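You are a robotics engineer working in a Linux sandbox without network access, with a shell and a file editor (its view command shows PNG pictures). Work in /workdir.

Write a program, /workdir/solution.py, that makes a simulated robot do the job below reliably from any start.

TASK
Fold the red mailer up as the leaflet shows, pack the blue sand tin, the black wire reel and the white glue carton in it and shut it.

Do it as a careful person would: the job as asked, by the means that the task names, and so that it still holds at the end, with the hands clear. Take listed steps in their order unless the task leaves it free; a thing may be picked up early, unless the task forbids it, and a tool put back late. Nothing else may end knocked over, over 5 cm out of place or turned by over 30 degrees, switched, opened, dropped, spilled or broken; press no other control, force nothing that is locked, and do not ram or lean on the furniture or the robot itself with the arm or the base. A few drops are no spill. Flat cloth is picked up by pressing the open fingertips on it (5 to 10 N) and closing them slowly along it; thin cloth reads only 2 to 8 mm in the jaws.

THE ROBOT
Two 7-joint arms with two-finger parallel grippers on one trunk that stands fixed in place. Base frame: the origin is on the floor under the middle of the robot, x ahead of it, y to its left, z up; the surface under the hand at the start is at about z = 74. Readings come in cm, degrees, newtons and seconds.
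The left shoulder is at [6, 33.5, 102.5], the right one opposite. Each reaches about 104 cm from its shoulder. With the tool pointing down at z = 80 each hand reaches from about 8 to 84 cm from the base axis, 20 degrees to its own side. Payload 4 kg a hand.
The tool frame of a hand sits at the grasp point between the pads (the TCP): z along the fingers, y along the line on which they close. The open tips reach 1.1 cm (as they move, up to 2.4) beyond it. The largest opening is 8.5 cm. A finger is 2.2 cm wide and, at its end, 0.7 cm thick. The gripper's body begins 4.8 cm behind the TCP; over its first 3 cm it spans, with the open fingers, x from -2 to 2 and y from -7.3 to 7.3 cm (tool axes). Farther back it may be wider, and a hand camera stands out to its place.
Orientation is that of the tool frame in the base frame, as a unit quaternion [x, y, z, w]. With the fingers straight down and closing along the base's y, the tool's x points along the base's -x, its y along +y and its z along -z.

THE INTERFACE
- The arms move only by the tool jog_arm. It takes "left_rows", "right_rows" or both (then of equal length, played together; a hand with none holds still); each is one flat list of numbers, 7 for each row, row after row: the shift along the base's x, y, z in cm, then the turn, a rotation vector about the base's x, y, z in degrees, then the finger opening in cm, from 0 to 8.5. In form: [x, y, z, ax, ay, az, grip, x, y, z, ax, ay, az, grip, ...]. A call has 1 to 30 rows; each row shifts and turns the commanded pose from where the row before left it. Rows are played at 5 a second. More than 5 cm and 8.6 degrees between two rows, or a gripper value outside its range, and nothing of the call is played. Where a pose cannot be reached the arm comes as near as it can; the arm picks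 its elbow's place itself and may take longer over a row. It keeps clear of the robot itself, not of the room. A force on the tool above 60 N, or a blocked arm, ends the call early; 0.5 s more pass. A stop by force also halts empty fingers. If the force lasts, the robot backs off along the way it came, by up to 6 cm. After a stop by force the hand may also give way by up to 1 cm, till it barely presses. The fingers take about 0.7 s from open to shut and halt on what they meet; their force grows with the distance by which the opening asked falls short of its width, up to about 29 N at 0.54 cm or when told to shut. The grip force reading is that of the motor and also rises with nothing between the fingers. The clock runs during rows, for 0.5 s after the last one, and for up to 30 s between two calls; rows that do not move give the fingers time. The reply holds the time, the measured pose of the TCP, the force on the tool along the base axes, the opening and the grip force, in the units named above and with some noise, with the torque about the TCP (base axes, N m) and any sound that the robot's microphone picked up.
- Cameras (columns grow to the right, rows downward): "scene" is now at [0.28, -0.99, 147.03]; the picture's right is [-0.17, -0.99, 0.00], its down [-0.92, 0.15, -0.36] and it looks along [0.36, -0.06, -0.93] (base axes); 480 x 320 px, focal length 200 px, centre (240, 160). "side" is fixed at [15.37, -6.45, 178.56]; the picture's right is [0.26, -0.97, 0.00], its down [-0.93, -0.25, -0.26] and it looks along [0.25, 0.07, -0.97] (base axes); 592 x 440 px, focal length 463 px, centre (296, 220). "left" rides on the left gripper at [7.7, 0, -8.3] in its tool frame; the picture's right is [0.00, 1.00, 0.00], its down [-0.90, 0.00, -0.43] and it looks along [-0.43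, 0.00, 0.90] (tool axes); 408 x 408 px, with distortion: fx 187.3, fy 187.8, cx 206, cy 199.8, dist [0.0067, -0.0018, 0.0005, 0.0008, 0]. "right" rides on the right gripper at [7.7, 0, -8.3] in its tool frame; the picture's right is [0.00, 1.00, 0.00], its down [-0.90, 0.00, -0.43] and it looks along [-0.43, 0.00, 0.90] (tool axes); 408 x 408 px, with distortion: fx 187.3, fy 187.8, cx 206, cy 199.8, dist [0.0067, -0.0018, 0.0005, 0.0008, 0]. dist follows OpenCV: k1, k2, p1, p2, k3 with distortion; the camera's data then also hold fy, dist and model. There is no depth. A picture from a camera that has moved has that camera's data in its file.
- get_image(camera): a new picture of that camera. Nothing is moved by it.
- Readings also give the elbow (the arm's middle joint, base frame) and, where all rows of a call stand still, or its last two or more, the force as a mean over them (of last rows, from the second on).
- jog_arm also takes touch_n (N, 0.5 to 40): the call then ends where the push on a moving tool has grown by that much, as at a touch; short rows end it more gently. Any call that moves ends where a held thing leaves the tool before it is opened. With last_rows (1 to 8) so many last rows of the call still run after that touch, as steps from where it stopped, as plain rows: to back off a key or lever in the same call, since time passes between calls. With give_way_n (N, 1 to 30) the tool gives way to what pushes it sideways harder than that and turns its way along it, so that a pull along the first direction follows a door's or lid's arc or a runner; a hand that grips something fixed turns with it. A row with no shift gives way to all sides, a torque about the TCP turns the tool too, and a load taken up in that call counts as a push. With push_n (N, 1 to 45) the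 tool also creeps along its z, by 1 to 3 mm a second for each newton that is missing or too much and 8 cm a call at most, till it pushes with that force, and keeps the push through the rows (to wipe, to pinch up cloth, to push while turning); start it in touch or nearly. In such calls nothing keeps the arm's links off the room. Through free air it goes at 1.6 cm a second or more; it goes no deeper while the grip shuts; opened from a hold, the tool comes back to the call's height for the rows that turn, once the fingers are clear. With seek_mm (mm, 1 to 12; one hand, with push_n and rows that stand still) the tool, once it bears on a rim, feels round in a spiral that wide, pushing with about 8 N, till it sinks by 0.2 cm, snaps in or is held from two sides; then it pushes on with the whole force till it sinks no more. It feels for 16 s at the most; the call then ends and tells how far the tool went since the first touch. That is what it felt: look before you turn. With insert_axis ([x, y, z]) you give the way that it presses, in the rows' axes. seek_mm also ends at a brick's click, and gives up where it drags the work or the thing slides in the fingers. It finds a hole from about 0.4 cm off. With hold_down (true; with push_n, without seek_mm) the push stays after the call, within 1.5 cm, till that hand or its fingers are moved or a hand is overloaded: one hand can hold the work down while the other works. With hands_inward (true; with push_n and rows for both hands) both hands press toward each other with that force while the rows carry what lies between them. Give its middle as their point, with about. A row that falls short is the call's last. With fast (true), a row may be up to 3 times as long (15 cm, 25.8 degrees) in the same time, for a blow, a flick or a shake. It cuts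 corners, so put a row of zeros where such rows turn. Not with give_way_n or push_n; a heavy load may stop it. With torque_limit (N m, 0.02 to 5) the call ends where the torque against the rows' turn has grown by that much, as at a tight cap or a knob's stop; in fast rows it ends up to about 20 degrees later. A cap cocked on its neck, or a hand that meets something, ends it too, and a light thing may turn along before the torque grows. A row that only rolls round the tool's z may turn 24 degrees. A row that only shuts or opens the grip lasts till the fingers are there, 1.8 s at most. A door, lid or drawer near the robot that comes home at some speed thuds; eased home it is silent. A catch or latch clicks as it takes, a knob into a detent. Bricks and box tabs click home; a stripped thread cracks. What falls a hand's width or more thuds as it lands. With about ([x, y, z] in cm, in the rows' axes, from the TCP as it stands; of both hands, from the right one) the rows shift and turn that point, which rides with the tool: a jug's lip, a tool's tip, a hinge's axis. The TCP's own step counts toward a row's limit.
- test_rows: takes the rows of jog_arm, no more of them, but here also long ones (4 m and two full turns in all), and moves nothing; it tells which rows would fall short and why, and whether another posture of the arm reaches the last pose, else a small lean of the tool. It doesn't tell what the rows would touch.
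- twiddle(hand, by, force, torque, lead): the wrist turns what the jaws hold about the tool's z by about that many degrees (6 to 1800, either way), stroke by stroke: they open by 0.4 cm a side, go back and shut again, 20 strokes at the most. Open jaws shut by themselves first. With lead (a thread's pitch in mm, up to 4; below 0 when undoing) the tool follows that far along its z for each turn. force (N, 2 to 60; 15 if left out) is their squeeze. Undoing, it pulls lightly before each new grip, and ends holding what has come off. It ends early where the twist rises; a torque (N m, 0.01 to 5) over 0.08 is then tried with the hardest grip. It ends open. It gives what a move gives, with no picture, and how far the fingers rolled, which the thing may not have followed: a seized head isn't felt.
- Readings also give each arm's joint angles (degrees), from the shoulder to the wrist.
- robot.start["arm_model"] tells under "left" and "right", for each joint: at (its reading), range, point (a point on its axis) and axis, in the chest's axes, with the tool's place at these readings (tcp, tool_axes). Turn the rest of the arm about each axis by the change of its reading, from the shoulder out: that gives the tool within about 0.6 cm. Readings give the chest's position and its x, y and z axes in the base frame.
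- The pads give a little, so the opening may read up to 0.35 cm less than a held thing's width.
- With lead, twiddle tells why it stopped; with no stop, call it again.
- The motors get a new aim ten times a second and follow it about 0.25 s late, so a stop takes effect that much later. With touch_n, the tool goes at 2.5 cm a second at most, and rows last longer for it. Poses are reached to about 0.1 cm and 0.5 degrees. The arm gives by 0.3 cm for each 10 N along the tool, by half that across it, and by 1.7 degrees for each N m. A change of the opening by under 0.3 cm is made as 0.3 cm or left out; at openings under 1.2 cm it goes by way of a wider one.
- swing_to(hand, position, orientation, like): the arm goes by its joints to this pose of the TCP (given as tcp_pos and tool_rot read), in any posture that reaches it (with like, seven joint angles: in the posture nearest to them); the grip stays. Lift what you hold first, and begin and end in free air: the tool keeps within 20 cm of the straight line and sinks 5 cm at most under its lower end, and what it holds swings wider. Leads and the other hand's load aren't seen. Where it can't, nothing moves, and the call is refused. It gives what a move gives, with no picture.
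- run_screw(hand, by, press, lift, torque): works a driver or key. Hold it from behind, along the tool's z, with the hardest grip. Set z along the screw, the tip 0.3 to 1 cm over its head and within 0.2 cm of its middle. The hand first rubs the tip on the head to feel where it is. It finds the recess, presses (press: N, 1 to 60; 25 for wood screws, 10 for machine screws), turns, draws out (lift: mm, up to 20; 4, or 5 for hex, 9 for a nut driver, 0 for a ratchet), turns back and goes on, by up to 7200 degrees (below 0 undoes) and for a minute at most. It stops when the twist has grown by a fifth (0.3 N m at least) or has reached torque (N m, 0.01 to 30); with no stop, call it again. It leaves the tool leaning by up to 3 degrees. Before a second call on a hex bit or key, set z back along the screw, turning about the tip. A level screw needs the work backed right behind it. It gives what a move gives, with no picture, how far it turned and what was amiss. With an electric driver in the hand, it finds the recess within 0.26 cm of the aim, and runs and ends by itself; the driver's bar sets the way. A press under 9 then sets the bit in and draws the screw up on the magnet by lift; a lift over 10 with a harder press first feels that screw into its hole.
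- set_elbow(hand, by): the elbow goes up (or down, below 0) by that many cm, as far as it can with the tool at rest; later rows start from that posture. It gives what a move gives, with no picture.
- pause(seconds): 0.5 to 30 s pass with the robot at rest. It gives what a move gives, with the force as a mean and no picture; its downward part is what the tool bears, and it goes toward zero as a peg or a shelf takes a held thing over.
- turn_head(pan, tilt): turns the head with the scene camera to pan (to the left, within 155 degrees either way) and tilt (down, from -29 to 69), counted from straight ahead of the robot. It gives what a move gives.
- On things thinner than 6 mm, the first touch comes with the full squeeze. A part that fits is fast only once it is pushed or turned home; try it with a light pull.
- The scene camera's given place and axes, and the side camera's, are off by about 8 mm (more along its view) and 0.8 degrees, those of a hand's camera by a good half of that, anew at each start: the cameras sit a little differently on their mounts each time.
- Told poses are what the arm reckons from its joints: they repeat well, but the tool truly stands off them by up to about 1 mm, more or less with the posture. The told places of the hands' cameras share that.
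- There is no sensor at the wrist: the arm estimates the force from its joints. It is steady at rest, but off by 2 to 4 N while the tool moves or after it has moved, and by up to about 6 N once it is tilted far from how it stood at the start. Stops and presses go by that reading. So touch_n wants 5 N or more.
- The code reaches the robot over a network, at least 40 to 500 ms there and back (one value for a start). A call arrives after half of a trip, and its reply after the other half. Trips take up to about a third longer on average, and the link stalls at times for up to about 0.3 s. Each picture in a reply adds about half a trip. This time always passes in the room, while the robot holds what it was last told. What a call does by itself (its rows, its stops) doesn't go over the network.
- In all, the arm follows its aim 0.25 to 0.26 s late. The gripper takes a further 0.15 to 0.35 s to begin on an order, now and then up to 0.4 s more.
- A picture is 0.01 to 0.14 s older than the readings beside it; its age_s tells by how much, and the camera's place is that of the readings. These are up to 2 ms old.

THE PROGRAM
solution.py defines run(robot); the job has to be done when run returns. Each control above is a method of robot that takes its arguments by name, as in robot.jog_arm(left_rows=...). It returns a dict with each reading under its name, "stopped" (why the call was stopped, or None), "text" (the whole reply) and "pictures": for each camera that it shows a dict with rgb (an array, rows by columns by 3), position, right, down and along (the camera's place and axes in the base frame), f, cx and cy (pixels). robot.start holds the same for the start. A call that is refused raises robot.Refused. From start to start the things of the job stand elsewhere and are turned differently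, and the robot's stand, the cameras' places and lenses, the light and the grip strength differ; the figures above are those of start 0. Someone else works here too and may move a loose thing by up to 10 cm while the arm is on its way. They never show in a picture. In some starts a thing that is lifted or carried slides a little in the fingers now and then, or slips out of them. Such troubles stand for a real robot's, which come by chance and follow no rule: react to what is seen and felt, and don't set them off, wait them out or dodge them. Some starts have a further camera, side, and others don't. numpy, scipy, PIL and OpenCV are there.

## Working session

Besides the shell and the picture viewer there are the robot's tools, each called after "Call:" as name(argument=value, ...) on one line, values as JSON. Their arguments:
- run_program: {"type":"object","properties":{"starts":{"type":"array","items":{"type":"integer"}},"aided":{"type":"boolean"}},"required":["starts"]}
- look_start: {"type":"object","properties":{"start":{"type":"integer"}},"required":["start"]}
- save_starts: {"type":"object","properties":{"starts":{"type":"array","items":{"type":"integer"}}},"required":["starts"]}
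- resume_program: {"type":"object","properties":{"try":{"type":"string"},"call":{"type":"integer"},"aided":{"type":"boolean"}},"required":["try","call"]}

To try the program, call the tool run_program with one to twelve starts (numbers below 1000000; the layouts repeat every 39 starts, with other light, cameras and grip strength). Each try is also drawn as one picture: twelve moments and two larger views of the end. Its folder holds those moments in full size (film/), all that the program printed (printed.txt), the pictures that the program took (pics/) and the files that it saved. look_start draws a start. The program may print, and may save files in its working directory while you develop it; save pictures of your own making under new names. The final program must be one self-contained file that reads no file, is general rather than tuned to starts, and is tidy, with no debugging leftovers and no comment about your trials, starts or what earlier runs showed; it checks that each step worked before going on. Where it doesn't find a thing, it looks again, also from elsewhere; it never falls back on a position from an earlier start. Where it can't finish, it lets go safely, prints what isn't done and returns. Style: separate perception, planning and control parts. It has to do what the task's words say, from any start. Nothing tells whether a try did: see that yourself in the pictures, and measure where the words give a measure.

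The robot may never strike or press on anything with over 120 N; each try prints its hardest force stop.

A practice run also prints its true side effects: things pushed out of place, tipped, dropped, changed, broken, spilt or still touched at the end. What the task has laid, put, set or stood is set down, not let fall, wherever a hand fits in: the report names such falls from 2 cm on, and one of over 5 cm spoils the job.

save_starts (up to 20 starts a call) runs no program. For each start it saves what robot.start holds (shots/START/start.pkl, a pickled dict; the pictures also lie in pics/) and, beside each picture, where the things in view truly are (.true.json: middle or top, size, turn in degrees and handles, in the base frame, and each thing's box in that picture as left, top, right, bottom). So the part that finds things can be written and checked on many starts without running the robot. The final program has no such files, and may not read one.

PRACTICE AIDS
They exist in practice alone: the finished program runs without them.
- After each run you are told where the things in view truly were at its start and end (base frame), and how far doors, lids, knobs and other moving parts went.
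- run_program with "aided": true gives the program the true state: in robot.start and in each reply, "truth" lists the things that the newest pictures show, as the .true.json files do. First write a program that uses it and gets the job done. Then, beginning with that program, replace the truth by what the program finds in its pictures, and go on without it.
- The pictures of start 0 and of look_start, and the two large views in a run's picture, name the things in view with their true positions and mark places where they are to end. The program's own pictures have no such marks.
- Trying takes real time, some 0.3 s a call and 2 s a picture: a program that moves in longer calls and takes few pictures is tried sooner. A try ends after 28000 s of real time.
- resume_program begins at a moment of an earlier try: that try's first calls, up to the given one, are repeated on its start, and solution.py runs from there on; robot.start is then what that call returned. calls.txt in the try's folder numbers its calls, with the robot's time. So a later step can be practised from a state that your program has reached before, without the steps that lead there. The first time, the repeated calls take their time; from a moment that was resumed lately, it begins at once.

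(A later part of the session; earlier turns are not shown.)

Call:
run_program(starts=[38,14,4], aided=true)

```text
start 38: the program ran to its end; ended at 26 s after 8 calls; force stops 0; side effects: kit box is still touched; picture: runs/017_start38/film.png
truly, at the start (base frame, cm): red mailer middle [54.8, 10.7, 74.1], turned -84.0 degrees; blue sand tin middle [48.9, -29.7, 76.5], turned -40.0 degrees; red mailer inside top [55.2, 10.7, 74.3], turned -84.0 degrees; black wire reel middle [53.8, -23.9, 76.3], turned -40.0 degrees; white glue carton middle [58.4, -18.5, 76.3], turned -40.0 degrees; refill goods board middle [53.5, -24.2, 74.5], turned -40.0 degrees; red mailer left outer wall middle [53.5, 22.8, 74.1], turned to -0.0 degrees (shut 90.0, open 0.0); red mailer left front ear middle [45.3, 21.2, 74.1], turned to -0.0 degrees (shut 90.0, open 0.0); red mailer left wall top middle [53.2, 26.0, 74.1], turned to 0.0 degrees (shut 90.0, open 0.0); red mailer left inner wall middle [52.9, 29.2, 74.1], turned to 0.0 degrees (shut 90.0, open 0.0); red mailer front wall middle [46.4, 9.7, 74.1], turned to 0.0 degrees (shut 90.0, open 0.0); red mailer left back ear middle [62.0, 23.0, 74.1], turned to 0.0 degrees (shut 90.0, open 0.0); red mailer back wall middle [63.4, 11.6, 74.1], turned to -0.0 degrees (shut 90.0, open 0.0); red mailer left lid wing middle [70.7, 22.7, 74.1], turned to 0.0 degrees (shut 90.0, open 0.0); red mailer right front ear middle [47.7, -1.7, 74.1], turned to -0.0 degrees (shut 90.0, open 0.0); red mailer right outer wall middle [56.1, -1.5, 74.1], turned to -0.0 degrees (shut 90.0, open 0.0)
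truly, at the end (base frame, cm): red mailer middle [55.6, 10.9, 74.1], turned -84.0 degrees; blue sand tin middle [48.9, -29.7, 76.5], turned -40.0 degrees; red mailer inside top [56.0, 11.0, 74.3], turned -84.0 degrees; black wire reel middle [53.8, -23.9, 76.3], turned -40.0 degrees; white glue carton middle [58.4, -18.5, 76.3], turned -40.0 degrees; red mailer front wall middle [47.1, 10.0, 74.2], turned to 1.2 degrees (shut 90.0, open 0.0); red mailer back wall middle [64.1, 11.9, 74.2], turned to 0.1 degrees (shut 90.0, open 0.0); red mailer left outer wall middle [54.3, 23.1, 74.2], turned to 0.9 degrees (shut 90.0, open 0.0); red mailer left front ear middle [46.0, 21.4, 74.2], turned to 0.0 degrees (shut 90.0, open 0.0); red mailer left back ear middle [62.7, 23.3, 74.2], turned to 0.0 degrees (shut 90.0, open 0.0); red mailer right outer wall middle [56.9, -1.2, 74.2], turned to 0.1 degrees (shut 90.0, open 0.0); red mailer left wall top middle [53.9, 26.3, 74.2], turned to -0.0 degrees (shut 90.0, open 0.0); red mailer right front ear middle [48.5, -1.4, 74.2], turned to 0.0 degrees (shut 90.0, open 0.0); red mailer right back ear middle [65.2, 0.4, 74.2], turned to 0.0 degrees (shut 90.0, open 0.0); red mailer right wall top middle [57.3, -4.5, 74.2], turned to -0.0 degrees (shut 90.0, open 0.0); red mailer left inner wall middle [53.6, 29.5, 74.3], turned to -0.0 degrees (shut 90.0, open 0.0)
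truly, parts that move: red mailer left outer wall turns from 90 (shut) to 0 (open) degrees: -0 at the start, -0 to 0.9 on the way, 0.9 at the end; red mailer left front ear turns from 90 (shut) to 0 (open) degrees: -0 at the start, -0 to -0 on the way, 0 at the end; red mailer left wall top turns from 90 (shut) to 0 (open) degrees: 0 at the start, 0 to 0 on the way, -0 at the end; red mailer left inner wall turns from 90 (shut) to 0 (open) degrees: 0 at the start, 0 to 0 on the way, -0 at the end; red mailer front wall turns from 90 (shut) to 0 (open) degrees: 0 at the start, 0 to 1.2 on the way, 1.2 at the end; red mailer left back ear turns from 90 (shut) to 0 (open) degrees: 0 at the start, 0 to 0 on the way, 0 at the end; red mailer back wall turns from 90 (shut) to 0 (open) degrees: -0 at the start, -0 to 0.1 on the way, 0.1 at the end; red mailer left lid wing turns from 90 (shut) to 0 (open) degrees: 0 at the start, 0 to 0 on the way, 0 at the end
swing left (-11,22,-41,91,15,72,-39) 0.0 (21,36,142) -> (-10,22,-40,91,14,72,-38) 10 
swing right (19,43,-18,50,12,88,-26) 0.0 (33,-24,133) -> (20,43,-16,50,10,88,-26) 16 
touch t=21 L(-13.6,2.5,0.0)F(2,-1,2) R(-0.8,2.6,0.5)F(-7,-6,27) box(0.2,0.1,0.0,0.0) 
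in t=23 L(-11.9,2.5,0.0)F(-12,0,7) R(-0.4,2.7,0.5)F(-1,-2,24) box(0.6,0.1,0.0,0.0) 
lift t=25 L(-10.0,2.5,3.6)F(2,-1,1) R(-0.2,2.7,0.5)F(1,-1,23) box(0.8,0.1,0.0,0.0) 
rel t=26  box(0.8,0.1,0.0,0.0)

start 14: the program ran to its end; ended at 31 s after 8 calls; force stops 0; side effects: kit box is still touched; picture: runs/017_start14/film.png
truly, at the start (base frame, cm): red mailer middle [44.3, 15.8, 74.1], turned -86.0 degrees; blue sand tin middle [42.4, -14.3, 76.5], turned 173.0 degrees; red mailer inside top [44.7, 15.9, 74.3], turned -86.0 degrees; black wire reel middle [41.5, -21.8, 76.3], turned 173.0 degrees; white glue carton middle [40.7, -28.9, 76.3], turned 173.0 degrees; refill goods board middle [41.6, -21.4, 74.5], turned 173.0 degrees; red mailer front wall middle [35.8, 15.3, 74.1], turned to 0.0 degrees (shut 90.0, open 0.0); red mailer right outer wall middle [45.1, 3.6, 74.1], turned to -0.0 degrees (shut 90.0, open 0.0); red mailer back wall middle [52.9, 16.4, 74.1], turned to -0.0 degrees (shut 90.0, open 0.0); red mailer right front ear middle [36.7, 3.8, 74.1], turned to -0.0 degrees (shut 90.0, open 0.0); red mailer right back ear middle [53.5, 4.9, 74.1], turned to 0.0 degrees (shut 90.0, open 0.0); red mailer right wall top middle [45.3, 0.4, 74.1], turned to 0.0 degrees (shut 90.0, open 0.0); red mailer left outer wall middle [43.5, 28.1, 74.1], turned to -0.0 degrees (shut 90.0, open 0.0); red mailer right inner wall middle [45.5, -2.8, 74.1], turned to 0.0 degrees (shut 90.0, open 0.0); red mailer left front ear middle [35.2, 26.8, 74.1], turned to -0.0 degrees (shut 90.0, open 0.0); red mailer left back ear middle [52.0, 27.8, 74.1], turned to 0.0 degrees (shut 90.0, open 0.0)
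truly, at the end (base frame, cm): red mailer middle [45.1, 16.2, 74.1], turned -87.0 degrees; blue sand tin middle [42.4, -14.3, 76.5], turned 173.0 degrees; red mailer inside top [45.5, 16.2, 74.3], turned -87.0 degrees; black wire reel middle [41.5, -21.8, 76.3], turned 173.0 degrees; white glue carton middle [40.7, -28.9, 76.3], turned 173.0 degrees; red mailer front wall middle [36.6, 15.7, 74.2], turned to 0.2 degrees (shut 90.0, open 0.0); red mailer back wall middle [53.7, 16.7, 74.2], turned to 0.0 degrees (shut 90.0, open 0.0); red mailer left outer wall middle [44.4, 28.4, 74.2], turned to 0.8 degrees (shut 90.0, open 0.0); red mailer left front ear middle [36.1, 27.2, 74.2], turned to 0.0 degrees (shut 90.0, open 0.0); red mailer left back ear middle [52.9, 28.1, 74.2], turned to 0.3 degrees (shut 90.0, open 0.0); red mailer right outer wall middle [45.9, 4.0, 74.1], turned to 0.0 degrees (shut 90.0, open 0.0); red mailer left wall top middle [44.3, 31.7, 74.2], turned to -0.0 degrees (shut 90.0, open 0.0); red mailer right front ear middle [37.4, 4.2, 74.2], turned to 0.0 degrees (shut 90.0, open 0.0); red mailer right back ear middle [54.2, 5.2, 74.2], turned to 0.0 degrees (shut 90.0, open 0.0); red mailer right wall top middle [46.0, 0.7, 74.2], turned to -0.0 degrees (shut 90.0, open 0.0); red mailer left inner wall middle [44.1, 34.8, 74.3], turned to -0.0 degrees (shut 90.0, open 0.0)
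truly, parts that move: red mailer front wall turns from 90 (shut) to 0 (open) degrees: 0 at the start, 0 to 0.2 on the way, 0.2 at the end; red mailer right outer wall turns from 90 (shut) to 0 (open) degrees: -0 at the start, -0 to 0.2 on the way, 0 at the end; red mailer back wall turns from 90 (shut) to 0 (open) degrees: -0 at the start, -0 to -0 on the way, 0 at the end; red mailer right front ear turns from 90 (shut) to 0 (open) degrees: -0 at the start, -0 to -0 on the way, 0 at the end; red mailer right back ear turns from 90 (shut) to 0 (open) degrees: 0 at the start, 0 to 0 on the way, 0 at the end; red mailer right wall top turns from 90 (shut) to 0 (open) degrees: 0 at the start, 0 to 0 on the way, -0 at the end; red mailer left outer wall turns from 90 (shut) to 0 (open) degrees: -0 at the start, -0 to 0.8 on the way, 0.8 at the end; red mailer right inner wall turns from 90 (shut) to 0 (open) degrees: 0 at the start, 0 to 0 on the way, 0 at the end
swing left (2,3,-13,110,1,67,-19) 0.0 (8,33,145) -> (3,3,-12,110,0,67,-19) 9 
swing right (25,33,-20,69,11,80,-40) 0.0 (27,-24,138) -> (25,33,-20,69,10,80,-40) 20 
touch t=26 L(-13.7,2.4,0.0)F(0,2,4) R(-0.9,2.6,0.5)F(-8,-12,29)  
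in t=28 L(-12.0,2.6,0.0)F(-14,0,9) R(-0.5,2.8,0.5)F(-3,-6,24) box(0.5,0.3,0.0,0.0) 
lift t=30 L(-10.0,2.5,3.5)F(1,0,-1) R(-0.2,2.8,0.5)F(2,-4,25) box(0.8,0.3,-1.0,0.0) 
rel t=31  box(0.8,0.3,-1.0,0.0)

start 4: the program ran to its end; ended at 83 s after 23 calls; force stops 0; side effects: kit box is still touched; picture: runs/017_start4/film.png
truly, at the start (base frame, cm): red mailer middle [41.6, 12.5, 74.1], turned -123.0 degrees; blue sand tin middle [38.9, -18.9, 76.5], turned -144.0 degrees; red mailer inside top [41.9, 12.3, 74.3], turned -123.0 degrees; black wire reel middle [43.4, -25.1, 76.3], turned -144.0 degrees; white glue carton middle [47.6, -30.8, 76.3], turned -144.0 degrees; red mailer left back ear middle [54.9, 17.6, 74.1], turned to 0.0 degrees (shut 90.0, open 0.0); red mailer back wall middle [48.8, 7.9, 74.1], turned to -0.0 degrees (shut 90.0, open 0.0); red mailer left outer wall middle [48.2, 22.8, 74.1], turned to -0.0 degrees (shut 90.0, open 0.0); red mailer left lid wing middle [61.5, 12.0, 74.1], turned to 0.0 degrees (shut 90.0, open 0.0); red mailer left wall top middle [49.9, 25.5, 74.1], turned to 0.0 degrees (shut 90.0, open 0.0); red mailer lid middle [55.9, 3.4, 74.1], turned to -0.0 degrees (shut 90.0, open 0.0); red mailer left inner wall middle [51.6, 28.2, 74.1], turned to 0.0 degrees (shut 90.0, open 0.0); red mailer left front ear middle [40.7, 26.7, 74.1], turned to -0.0 degrees (shut 90.0, open 0.0); refill goods board middle [43.2, -24.7, 74.5], turned -144.0 degrees; red mailer front wall middle [34.4, 17.1, 74.1], turned to 0.0 degrees (shut 90.0, open 0.0); red mailer tuck flap middle [62.6, -0.9, 74.1], turned to -0.0 degrees (shut 90.0, open 0.0)
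truly, at the end (base frame, cm): red mailer middle [42.2, 12.4, 74.1], turned -118.0 degrees; blue sand tin middle [38.9, -18.9, 76.5], turned -144.0 degrees; red mailer inside top [42.5, 12.2, 74.3], turned -118.0 degrees; black wire reel middle [43.4, -25.1, 76.3], turned -144.0 degrees; white glue carton middle [47.6, -30.8, 76.3], turned -144.0 degrees; red mailer left wall top middle [49.6, 26.0, 74.2], turned to 0.0 degrees (shut 90.0, open 0.0); red mailer left inner wall middle [51.1, 28.8, 74.2], turned to -0.0 degrees (shut 90.0, open 0.0); red mailer left outer wall middle [48.0, 23.2, 74.2], turned to 0.2 degrees (shut 90.0, open 0.0); red mailer left front ear middle [43.2, 22.0, 77.3], turned to 91.1 degrees (shut 90.0, open 0.0); red mailer right outer wall middle [36.3, 1.7, 74.2], turned to 0.1 degrees (shut 90.0, open 0.0); red mailer back wall middle [49.7, 8.3, 74.2], turned to 0.1 degrees (shut 90.0, open 0.0); red mailer right back ear middle [44.1, -1.7, 74.2], turned to 0.2 degrees (shut 90.0, open 0.0); red mailer front wall middle [36.8, 15.4, 77.0], turned to 80.2 degrees (shut 90.0, open 0.0); red mailer right wall top middle [34.8, -1.2, 74.2], turned to -0.0 degrees (shut 90.0, open 0.0); red mailer right front ear middle [30.2, 6.7, 76.6], turned to -43.6 degrees (shut 90.0, open 0.0); red mailer right inner wall middle [33.3, -4.0, 74.2], turned to -0.0 degrees (shut 90.0, open 0.0)
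truly, parts that move: red mailer left back ear turns from 90 (shut) to 0 (open) degrees: 0 at the start, 0 to 0 on the way, 0 at the end; red mailer back wall turns from 90 (shut) to 0 (open) degrees: -0 at the start, -0 to 0.1 on the way, 0.1 at the end; red mailer left outer wall turns from 90 (shut) to 0 (open) degrees: -0 at the start, -0 to 0.5 on the way, 0.2 at the end; red mailer left lid wing turns from 90 (shut) to 0 (open) degrees: 0 at the start, 0 to 0 on the way, 0 at the end; red mailer left wall top turns from 90 (shut) to 0 (open) degrees: 0 at the start, 0 to 0 on the way, 0 at the end; red mailer lid turns from 90 (shut) to 0 (open) degrees: -0 at the start, -0.1 to -0 on the way, -0.1 at the end; red mailer left inner wall turns from 90 (shut) to 0 (open) degrees: 0 at the start, 0 to 0 on the way, -0 at the end; red mailer left front ear turns from 90 (shut) to 0 (open) degrees: -0 at the start, -78.9 to 172 on the way, 91.1 at the end
swing left (-36,17,-61,102,16,70,3) 0.0 (15,40,143) -> (-34,15,-57,103,14,69,6) 8 
swing right (22,18,-32,94,10,71,-88) 0.0 (18,-29,143) -> (24,17,-28,94,9,71,-87) 22 
touch t=27 L(-13.7,2.5,0.0)F(-1,2,4) R(-0.9,2.5,0.4)F(0,-10,29)  
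in t=29 L(-12.2,2.6,0.0)F(-18,1,8) R(-0.6,2.8,0.4)F(2,-8,26) box(0.5,0.2,1.0,0.0) 
lift t=31 L(-10.7,2.6,3.5)F(-13,1,2) R(-0.5,2.9,0.4)F(3,-7,26) box(0.8,0.3,1.0,0.0) fw=35
rel t=32  box(0.8,0.3,1.0,0.0) fw=12
90 t=38 L(-6.8,2.6,4.5)F(-5,0,0) R(2.7,-3.4,0.4)F(-2,-7,19) box(0.6,0.1,-1.0,0.0) fw=86
up 165 0s t=41 L(-2.3,2.5,2.3)F(-15,0,40) box(0.6,0.3,-1.0,0.0) fw=152 lfe=-40 rfe=-40
  rel t=45  box(0.6,0.3,-1.0,0.0) fw=82 lfe=-36 rfe=-36
up 165 4s t=54 L(-2.1,2.6,1.5)F(-11,0,29) box(0.6,0.3,-1.0,0.0) fw=162 lfe=-79 rfe=-79
  rel t=57  box(0.6,0.3,-1.0,0.0) fw=95 lfe=-44 rfe=-44
ear 180 t=69 L(-4.5,4.6,1.3)F(9,1,3) box(-0.1,0.1,3.0,0.0) fw=80 lfe=172 rfe=-44
  rel t=72  box(-0.1,0.1,4.0,0.0) fw=80 lfe=91 rfe=-44
10s t=83  box(-0.1,0.1,4.0,0.0) fw=80 lfe=91 rfe=-44
```

```bash
cd /workdir; ls; ls runs
```

```text
arm.py
dev.py
e1.py
edges.json
fitik.py
mk.sh
mont.py
pics
rect.py
runs
shots
sim.py
solution.py
start0
survey.py
table.py
v
003_start0
004_start0
005_start38
006_start38
007_start38
008_start38
009_start38
010_start38
011_start38
012_start3
012_start30
012_start38
013_start30
013_start38
014_start30
014_start38
015_start30
015_start38
016_start14
016_start38
016_start4
017_start14
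017_start38
017_start4
```

```bash
cd /workdir; cat dev.py; echo ------; cat e1.py
```

```text
import numpy as np, json
from scipy.spatial.transform import Rotation as Rot
TABLE=74.0
SIDE={'left':1,'right':-1}
OTHER={'left':'right','right':'left'}
def cs(a): a=np.radians(a); return np.cos(a),np.sin(a)
def ori(turn=0,lx=0,ly=0):
    """Fingers down, camera toward +x turned by turn; the wrist leans lx toward +x and ly toward +y."""
    return Rot.from_rotvec([-ly,lx,0],degrees=True)*Rot.from_euler('xz',[180,turn],degrees=True)
def reach(g): return 2.4-5.72+np.sqrt(5.75**2-(max(g,0)/2-0.57)**2)
def fm(v,n): return '('+','.join(f'{x+0.0:.{n}f}' for x in np.round(v,n)+0.0)+')'
class ArmModel:
    """Kinematics of one arm, from the joint axes that the robot tells."""
    def __init__(s,start,hand):
        m=start['arm_model'][hand]; C=np.array(start['chest axes'],float).T; c=np.array(start['chest position'],float)
        s.q0=np.array(m['at'],float); s.lim=np.array(m['range'],float)
        s.pt=np.array(m['point'])@C.T+c; s.ax=np.array(m['axis'])@C.T; s.ax/=np.linalg.norm(s.ax,axis=1)[:,None]
        s.tcp=C@np.array(m['tcp'])+c; s.R=Rot.from_matrix(C@np.array(m['tool_axes'],float).T).as_matrix()
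        s.K=np.array([[[0,-z,y],[z,0,-x],[-y,x,0]] for x,y,z in s.ax]); s.K2=s.K@s.K
    def fk(s,q):
        a=np.radians(q-s.q0); E=np.eye(3)+np.sin(a)[:,None,None]*s.K+(1-np.cos(a))[:,None,None]*s.K2
        R=np.eye(3); t=np.zeros(3); P=np.empty((7,3)); A=np.empty((7,3))
        for i in range(7):
            P[i]=R@s.pt[i]+t; A[i]=R@s.ax[i]; R=R@E[i]; t=P[i]-R@s.pt[i]
        return R@s.tcp+t,R@s.R,P,A
    def solve(s,q,p,R,elbow=None,n=60):
        q=np.array(q,float); Rm=R.as_matrix()
        for _ in range(n):
            t,M,P,A=s.fk(q); e=np.r_[(p-t)/30,Rot.from_matrix(Rm@M.T).as_rotvec()]
            J=np.r_[np.cross(A,t-P).T/30,A.T]; Ji=J.T@np.linalg.inv(J@J.T+1e-4*np.eye(6)); dq=Ji@e
            if elbow is not None:
                Je=np.cross(A,P[3]-P).T; Je[:,3:]=0; dq+=(np.eye(7)-Ji@J)@(Je.T@elbow)*0.01
            q+=np.degrees(dq*min(1,0.3/max(abs(dq).max(),1e-9)))
            if abs(dq).max()<1e-4: break
        t,M,P,A=s.fk(q)
        return (q+180)%360-180,np.linalg.norm(p-t)+30*Rot.from_matrix(Rm@M.T).magnitude(),P[3]
HOME=[40,25,0,90,0,65,0]
class Dev:
    def __init__(s,robot):
        s.robot=robot; s.r=robot.start; s.cmd={}; s.g={}; s.T={}; s.local=hasattr(robot,'snap')
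        for h in SIDE:
            s.sync(h); s.g[h]=float(np.clip(s.r[h+'_gripper_width'],0,8.5))
            if s.g[h]<0.6: s.g[h]=0.0
        s.upd(); s.arm={h:ArmModel(robot.start,h) for h in s.g} if 'arm_model' in robot.start else None
    def upd(s,r=None):
        s.seen=set()
        for t in (r or s.r).get('truth',[]): n=t['name'].replace('red mailer ',''); s.T[n]=t; s.seen.add(n)
    def frame(s):
        m=s.T['red mailer']; s.o=np.array([m['centre'][0],m['centre'][1],TABLE]); s.psi=m['yaw']+90; s.F=Rot.from_euler('z',s.psi,degrees=True)
    def sync(s,h): s.cmd[h]=(np.array(s.r[h+'_tcp_pos'],float),Rot.from_quat(s.r[h+'_tool_rot']))
    def W(s,tip,R,g=0.0):
        Rw=s.F*R; return (s.o+s.F.apply(np.array(tip,float))-Rw.apply([0,0,reach(g)]),Rw,g)
    def tip(s,h):
        p=np.array(s.r[h+'_tcp_pos'])+Rot.from_quat(s.r[h+'_tool_rot']).apply([0,0,reach(s.r[h+'_gripper_width'])]); return s.F.inv().apply(p-s.o)
    def force(s,h): return s.F.inv().apply(s.r[h+'_contact_force'])
    def move(s,left=None,right=None,step=4.0,deg=8.0,hold=0,**kw):
        K={h:(k if isinstance(k,list) else [k]) for h,k in (('left',left),('right',right)) if k is not None}
        n=max(len(k) for k in K.values()); rows={h:[] for h in K}; cur={h:s.cmd[h] for h in K}
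        for i in range(n):
            D={}
            for h,k in K.items():
                p,R,g=k[min(i,len(k)-1)]; D[h]=(p-cur[h][0],(R*cur[h][1].inv()).as_rotvec(degrees=True),g); cur[h]=(p,R)
            m=max(int(np.ceil(max(np.linalg.norm(d)/step,np.linalg.norm(w)/deg,1e-6))) for d,w,g in D.values())
            for h,(d,w,g) in D.items(): rows[h]+=[[*(d/m),*(w/m),g]]*m
        for h in K: rows[h]+=[[0,0,0,0,0,0,rows[h][-1][6]]]*hold
        N=len(next(iter(rows.values())))
        for a in range(0,N,30):
            s.r=s.robot.jog_arm(**{h+'_rows':[float(x) for r in rows[h][a:a+30] for x in r] for h in K},**kw); s.upd()
            for h in K: s.g[h]=rows[h][min(a+29,N-1)][6]
            if s.r['stopped'] or 'out of reach' in s.r['text']:
                print('STOP',(s.r['stopped'] or str(s.extra()))[:40 if 'as much as was asked' in (s.r['stopped'] or '') else 200])
                for h in K: s.sync(h)
                return s.r['stopped'] or 'reach'
            if s.extra(): print('  >>',*s.extra())
        for h in K: s.cmd[h]=cur[h]
    def extra(s):
        return [l for l in s.r['text'].split('\n') if not l.startswith(('t:','left_','right_','chest','head','left joints allow','right joints allow','truth','True'))and len(l)<400]
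    def pic(s,c='side',always=False):
        if s.local and not always: return
        r=s.robot.get_image(camera=c); s.upd(r); return r['pictures'][c]
    def pause(s,t): s.r=s.robot.pause(seconds=t); s.upd()
    def log(s,tag='',hands='lr'):
        ab=lambda n:''.join(w[0] for w in n.split()) if n!='lid' else n
        m=s.T['red mailer']
        A=' '.join(f"{ab(n)}={t['now']:.0f}" for n,t in sorted(s.T.items()) if 'now' in t and n in s.seen and (abs(t['now'])>1.6))
        H=' '.join(f"{h[0].upper()}{fm(s.tip(h),1)}F{fm(s.force(h),0)}" for h in SIDE if h[0] in hands)
        b=np.r_[s.F.inv().apply(np.array(m['centre'])-s.o)[:2],m['yaw']+90-s.psi,m.get('tilt',0)]
        print(f"{tag} t={s.r['t']:.0f} {H} {'box'+fm(b,1) if abs(b).max()>0.15 else ''} {A}")
    def swing(s,h,pose):
        p,R,g=pose; q,e,el=s.arm[h].solve(HOME,p,R,np.array([0,0.3*SIDE[h],1.]),200)
        s.r=s.robot.swing_to(hand=h,position=[float(x) for x in p],orientation=[float(x) for x in R.as_quat()],like=[float(x) for x in q]); s.upd(); s.sync(h)
        print('swing',h,fm(q,0),round(e,2),fm(el,0),'->',fm(s.r[h+'_joint angles'],0),round(s.r['t']),s.r['stopped'] or '',*s.extra())
------
def corner(R,n,g=0):
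    """Offset from the middle of the tips to the tip corner that leads along n."""
    x,y,z=R.as_matrix().T; return 1.1*np.clip(x@n*6,-1,1)*x+(0.6+g/2)*np.clip(y@n*6,-1,1)*y
def run(robot):
    d=Dev(robot); d.frame(); W=d.W; kind={55:1,44:2,42:3}[round(d.o[0])]
    RP=ori(0); RH=ori(0,15,-28); Y=2.5
    d.swing('left',W([-8,10,25],ori(0))); d.swing('right',W([3,-18,25],ori(0)))
    d.move(right=W([-1,Y,10],RH),left=W([-13.6,Y,10],RP))
    d.move(right=W([-1,Y,1.2],RH),left=W([-13.6,Y,0.8],RP))
    d.move(right=W([-1,Y,-1.3],RH),left=W([-13.6,Y,-0.1],RP),step=0.5); d.log('touch')
    A=lambda a,pre,h:W([-5.65-(5.77-pre)*cs(a)[0]-1.1,Y,-h+(5.8-pre*(h<0.5))*cs(a)[1]],RP)
    d.move(left=A(0,1.5,0.1),step=0.5); d.log('in')
    d.move(left=[A(a,p,0.05) for a,p in ((10,1.6),(20,1.5),(30,1.3),(40,1.1),(48,1.0))]); d.log('lift')
    d.move(left=[W([-13,Y,4],RP),W([-13.4,Y,0.15],RP)]); d.log('rel','')
    if d.T['front wall']['now']<5: return
    R2=ori(0,5,-40)
    d.move(right=[W([-1,Y,2],RH),W([2.5,-3.5,2],R2)]); d.frame()
    d.move(right=W([2.5,-3.5,-0.4],R2),step=0.6)
    def P(a,r=4.7,push=0.2):
        c,s=cs(a); n=np.array([s,0,c]); R=RP
        return W(np.array([-5.65-r*c,Y,0.14+r*s])+(push-0.14)*n-corner(R,n),R)
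    d.move(left=[A(12,0.7,1.05)]+[A(a,0.8,1.3) for a in range(22,93,10)]); d.log('90')
    def fold(B,hold=0,push=0.2):
        d.move(left=[P(a) for a in range(90,B,10)]+[P(B,push=push)])
        if hold: d.pause(hold)
        d.log(f'up {B} {hold}s','l')
        d.move(left=[P(a) for a in range(B,89,-10)]+[A(a,0,1.0) for a in (80,70,60,50,40)]); d.log(f'  rel','')
        d.move(left=[A(a,0,1.0) for a in (50,60,70,80,90)])
    if kind==1:
        fold(120); fold(120); fold(120,20); fold(135); fold(135,10); fold(165,0,0.8); fold(165,10,0.8)
        d.move(left=A(50,0,1)); d.pause(30); d.log('30s','')
    else:
        fold(165,0,1.0); fold(165,4,1.0)
    d.move(left=[A(60,0,1),W([-10,Y,12],RP)])
    def E(e,r=4.3,back=0,rev=1):
        c,s=cs(e); n=np.array([c,-s,0])*rev; R=ori(0,np.interp(e,[60,150],[-5,12]),45)
        return W(np.array([-5.65+r*s-back,9+r*c,1.2])-0.14*n-corner(R,n)*[1,1,0],R)
    d.move(left=[W([-12,11,12],ori(0,-5,45)),E(-70)])
    for B,back in ((90,0),(140,0),(180,0),(180,0.5)) if kind!=3 else ((180,0.5),):
        d.move(left=[E(e) for e in range(-50 if B==90 or kind==3 else 30,B,10)]+[E(B,back=back)]); d.log(f'ear {B}','l')
        d.move(left=[E(e) for e in range(B,9,-15)]); d.log('  rel','')
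    d.pause(10); d.log('10s','')
    d.pic('left')
```

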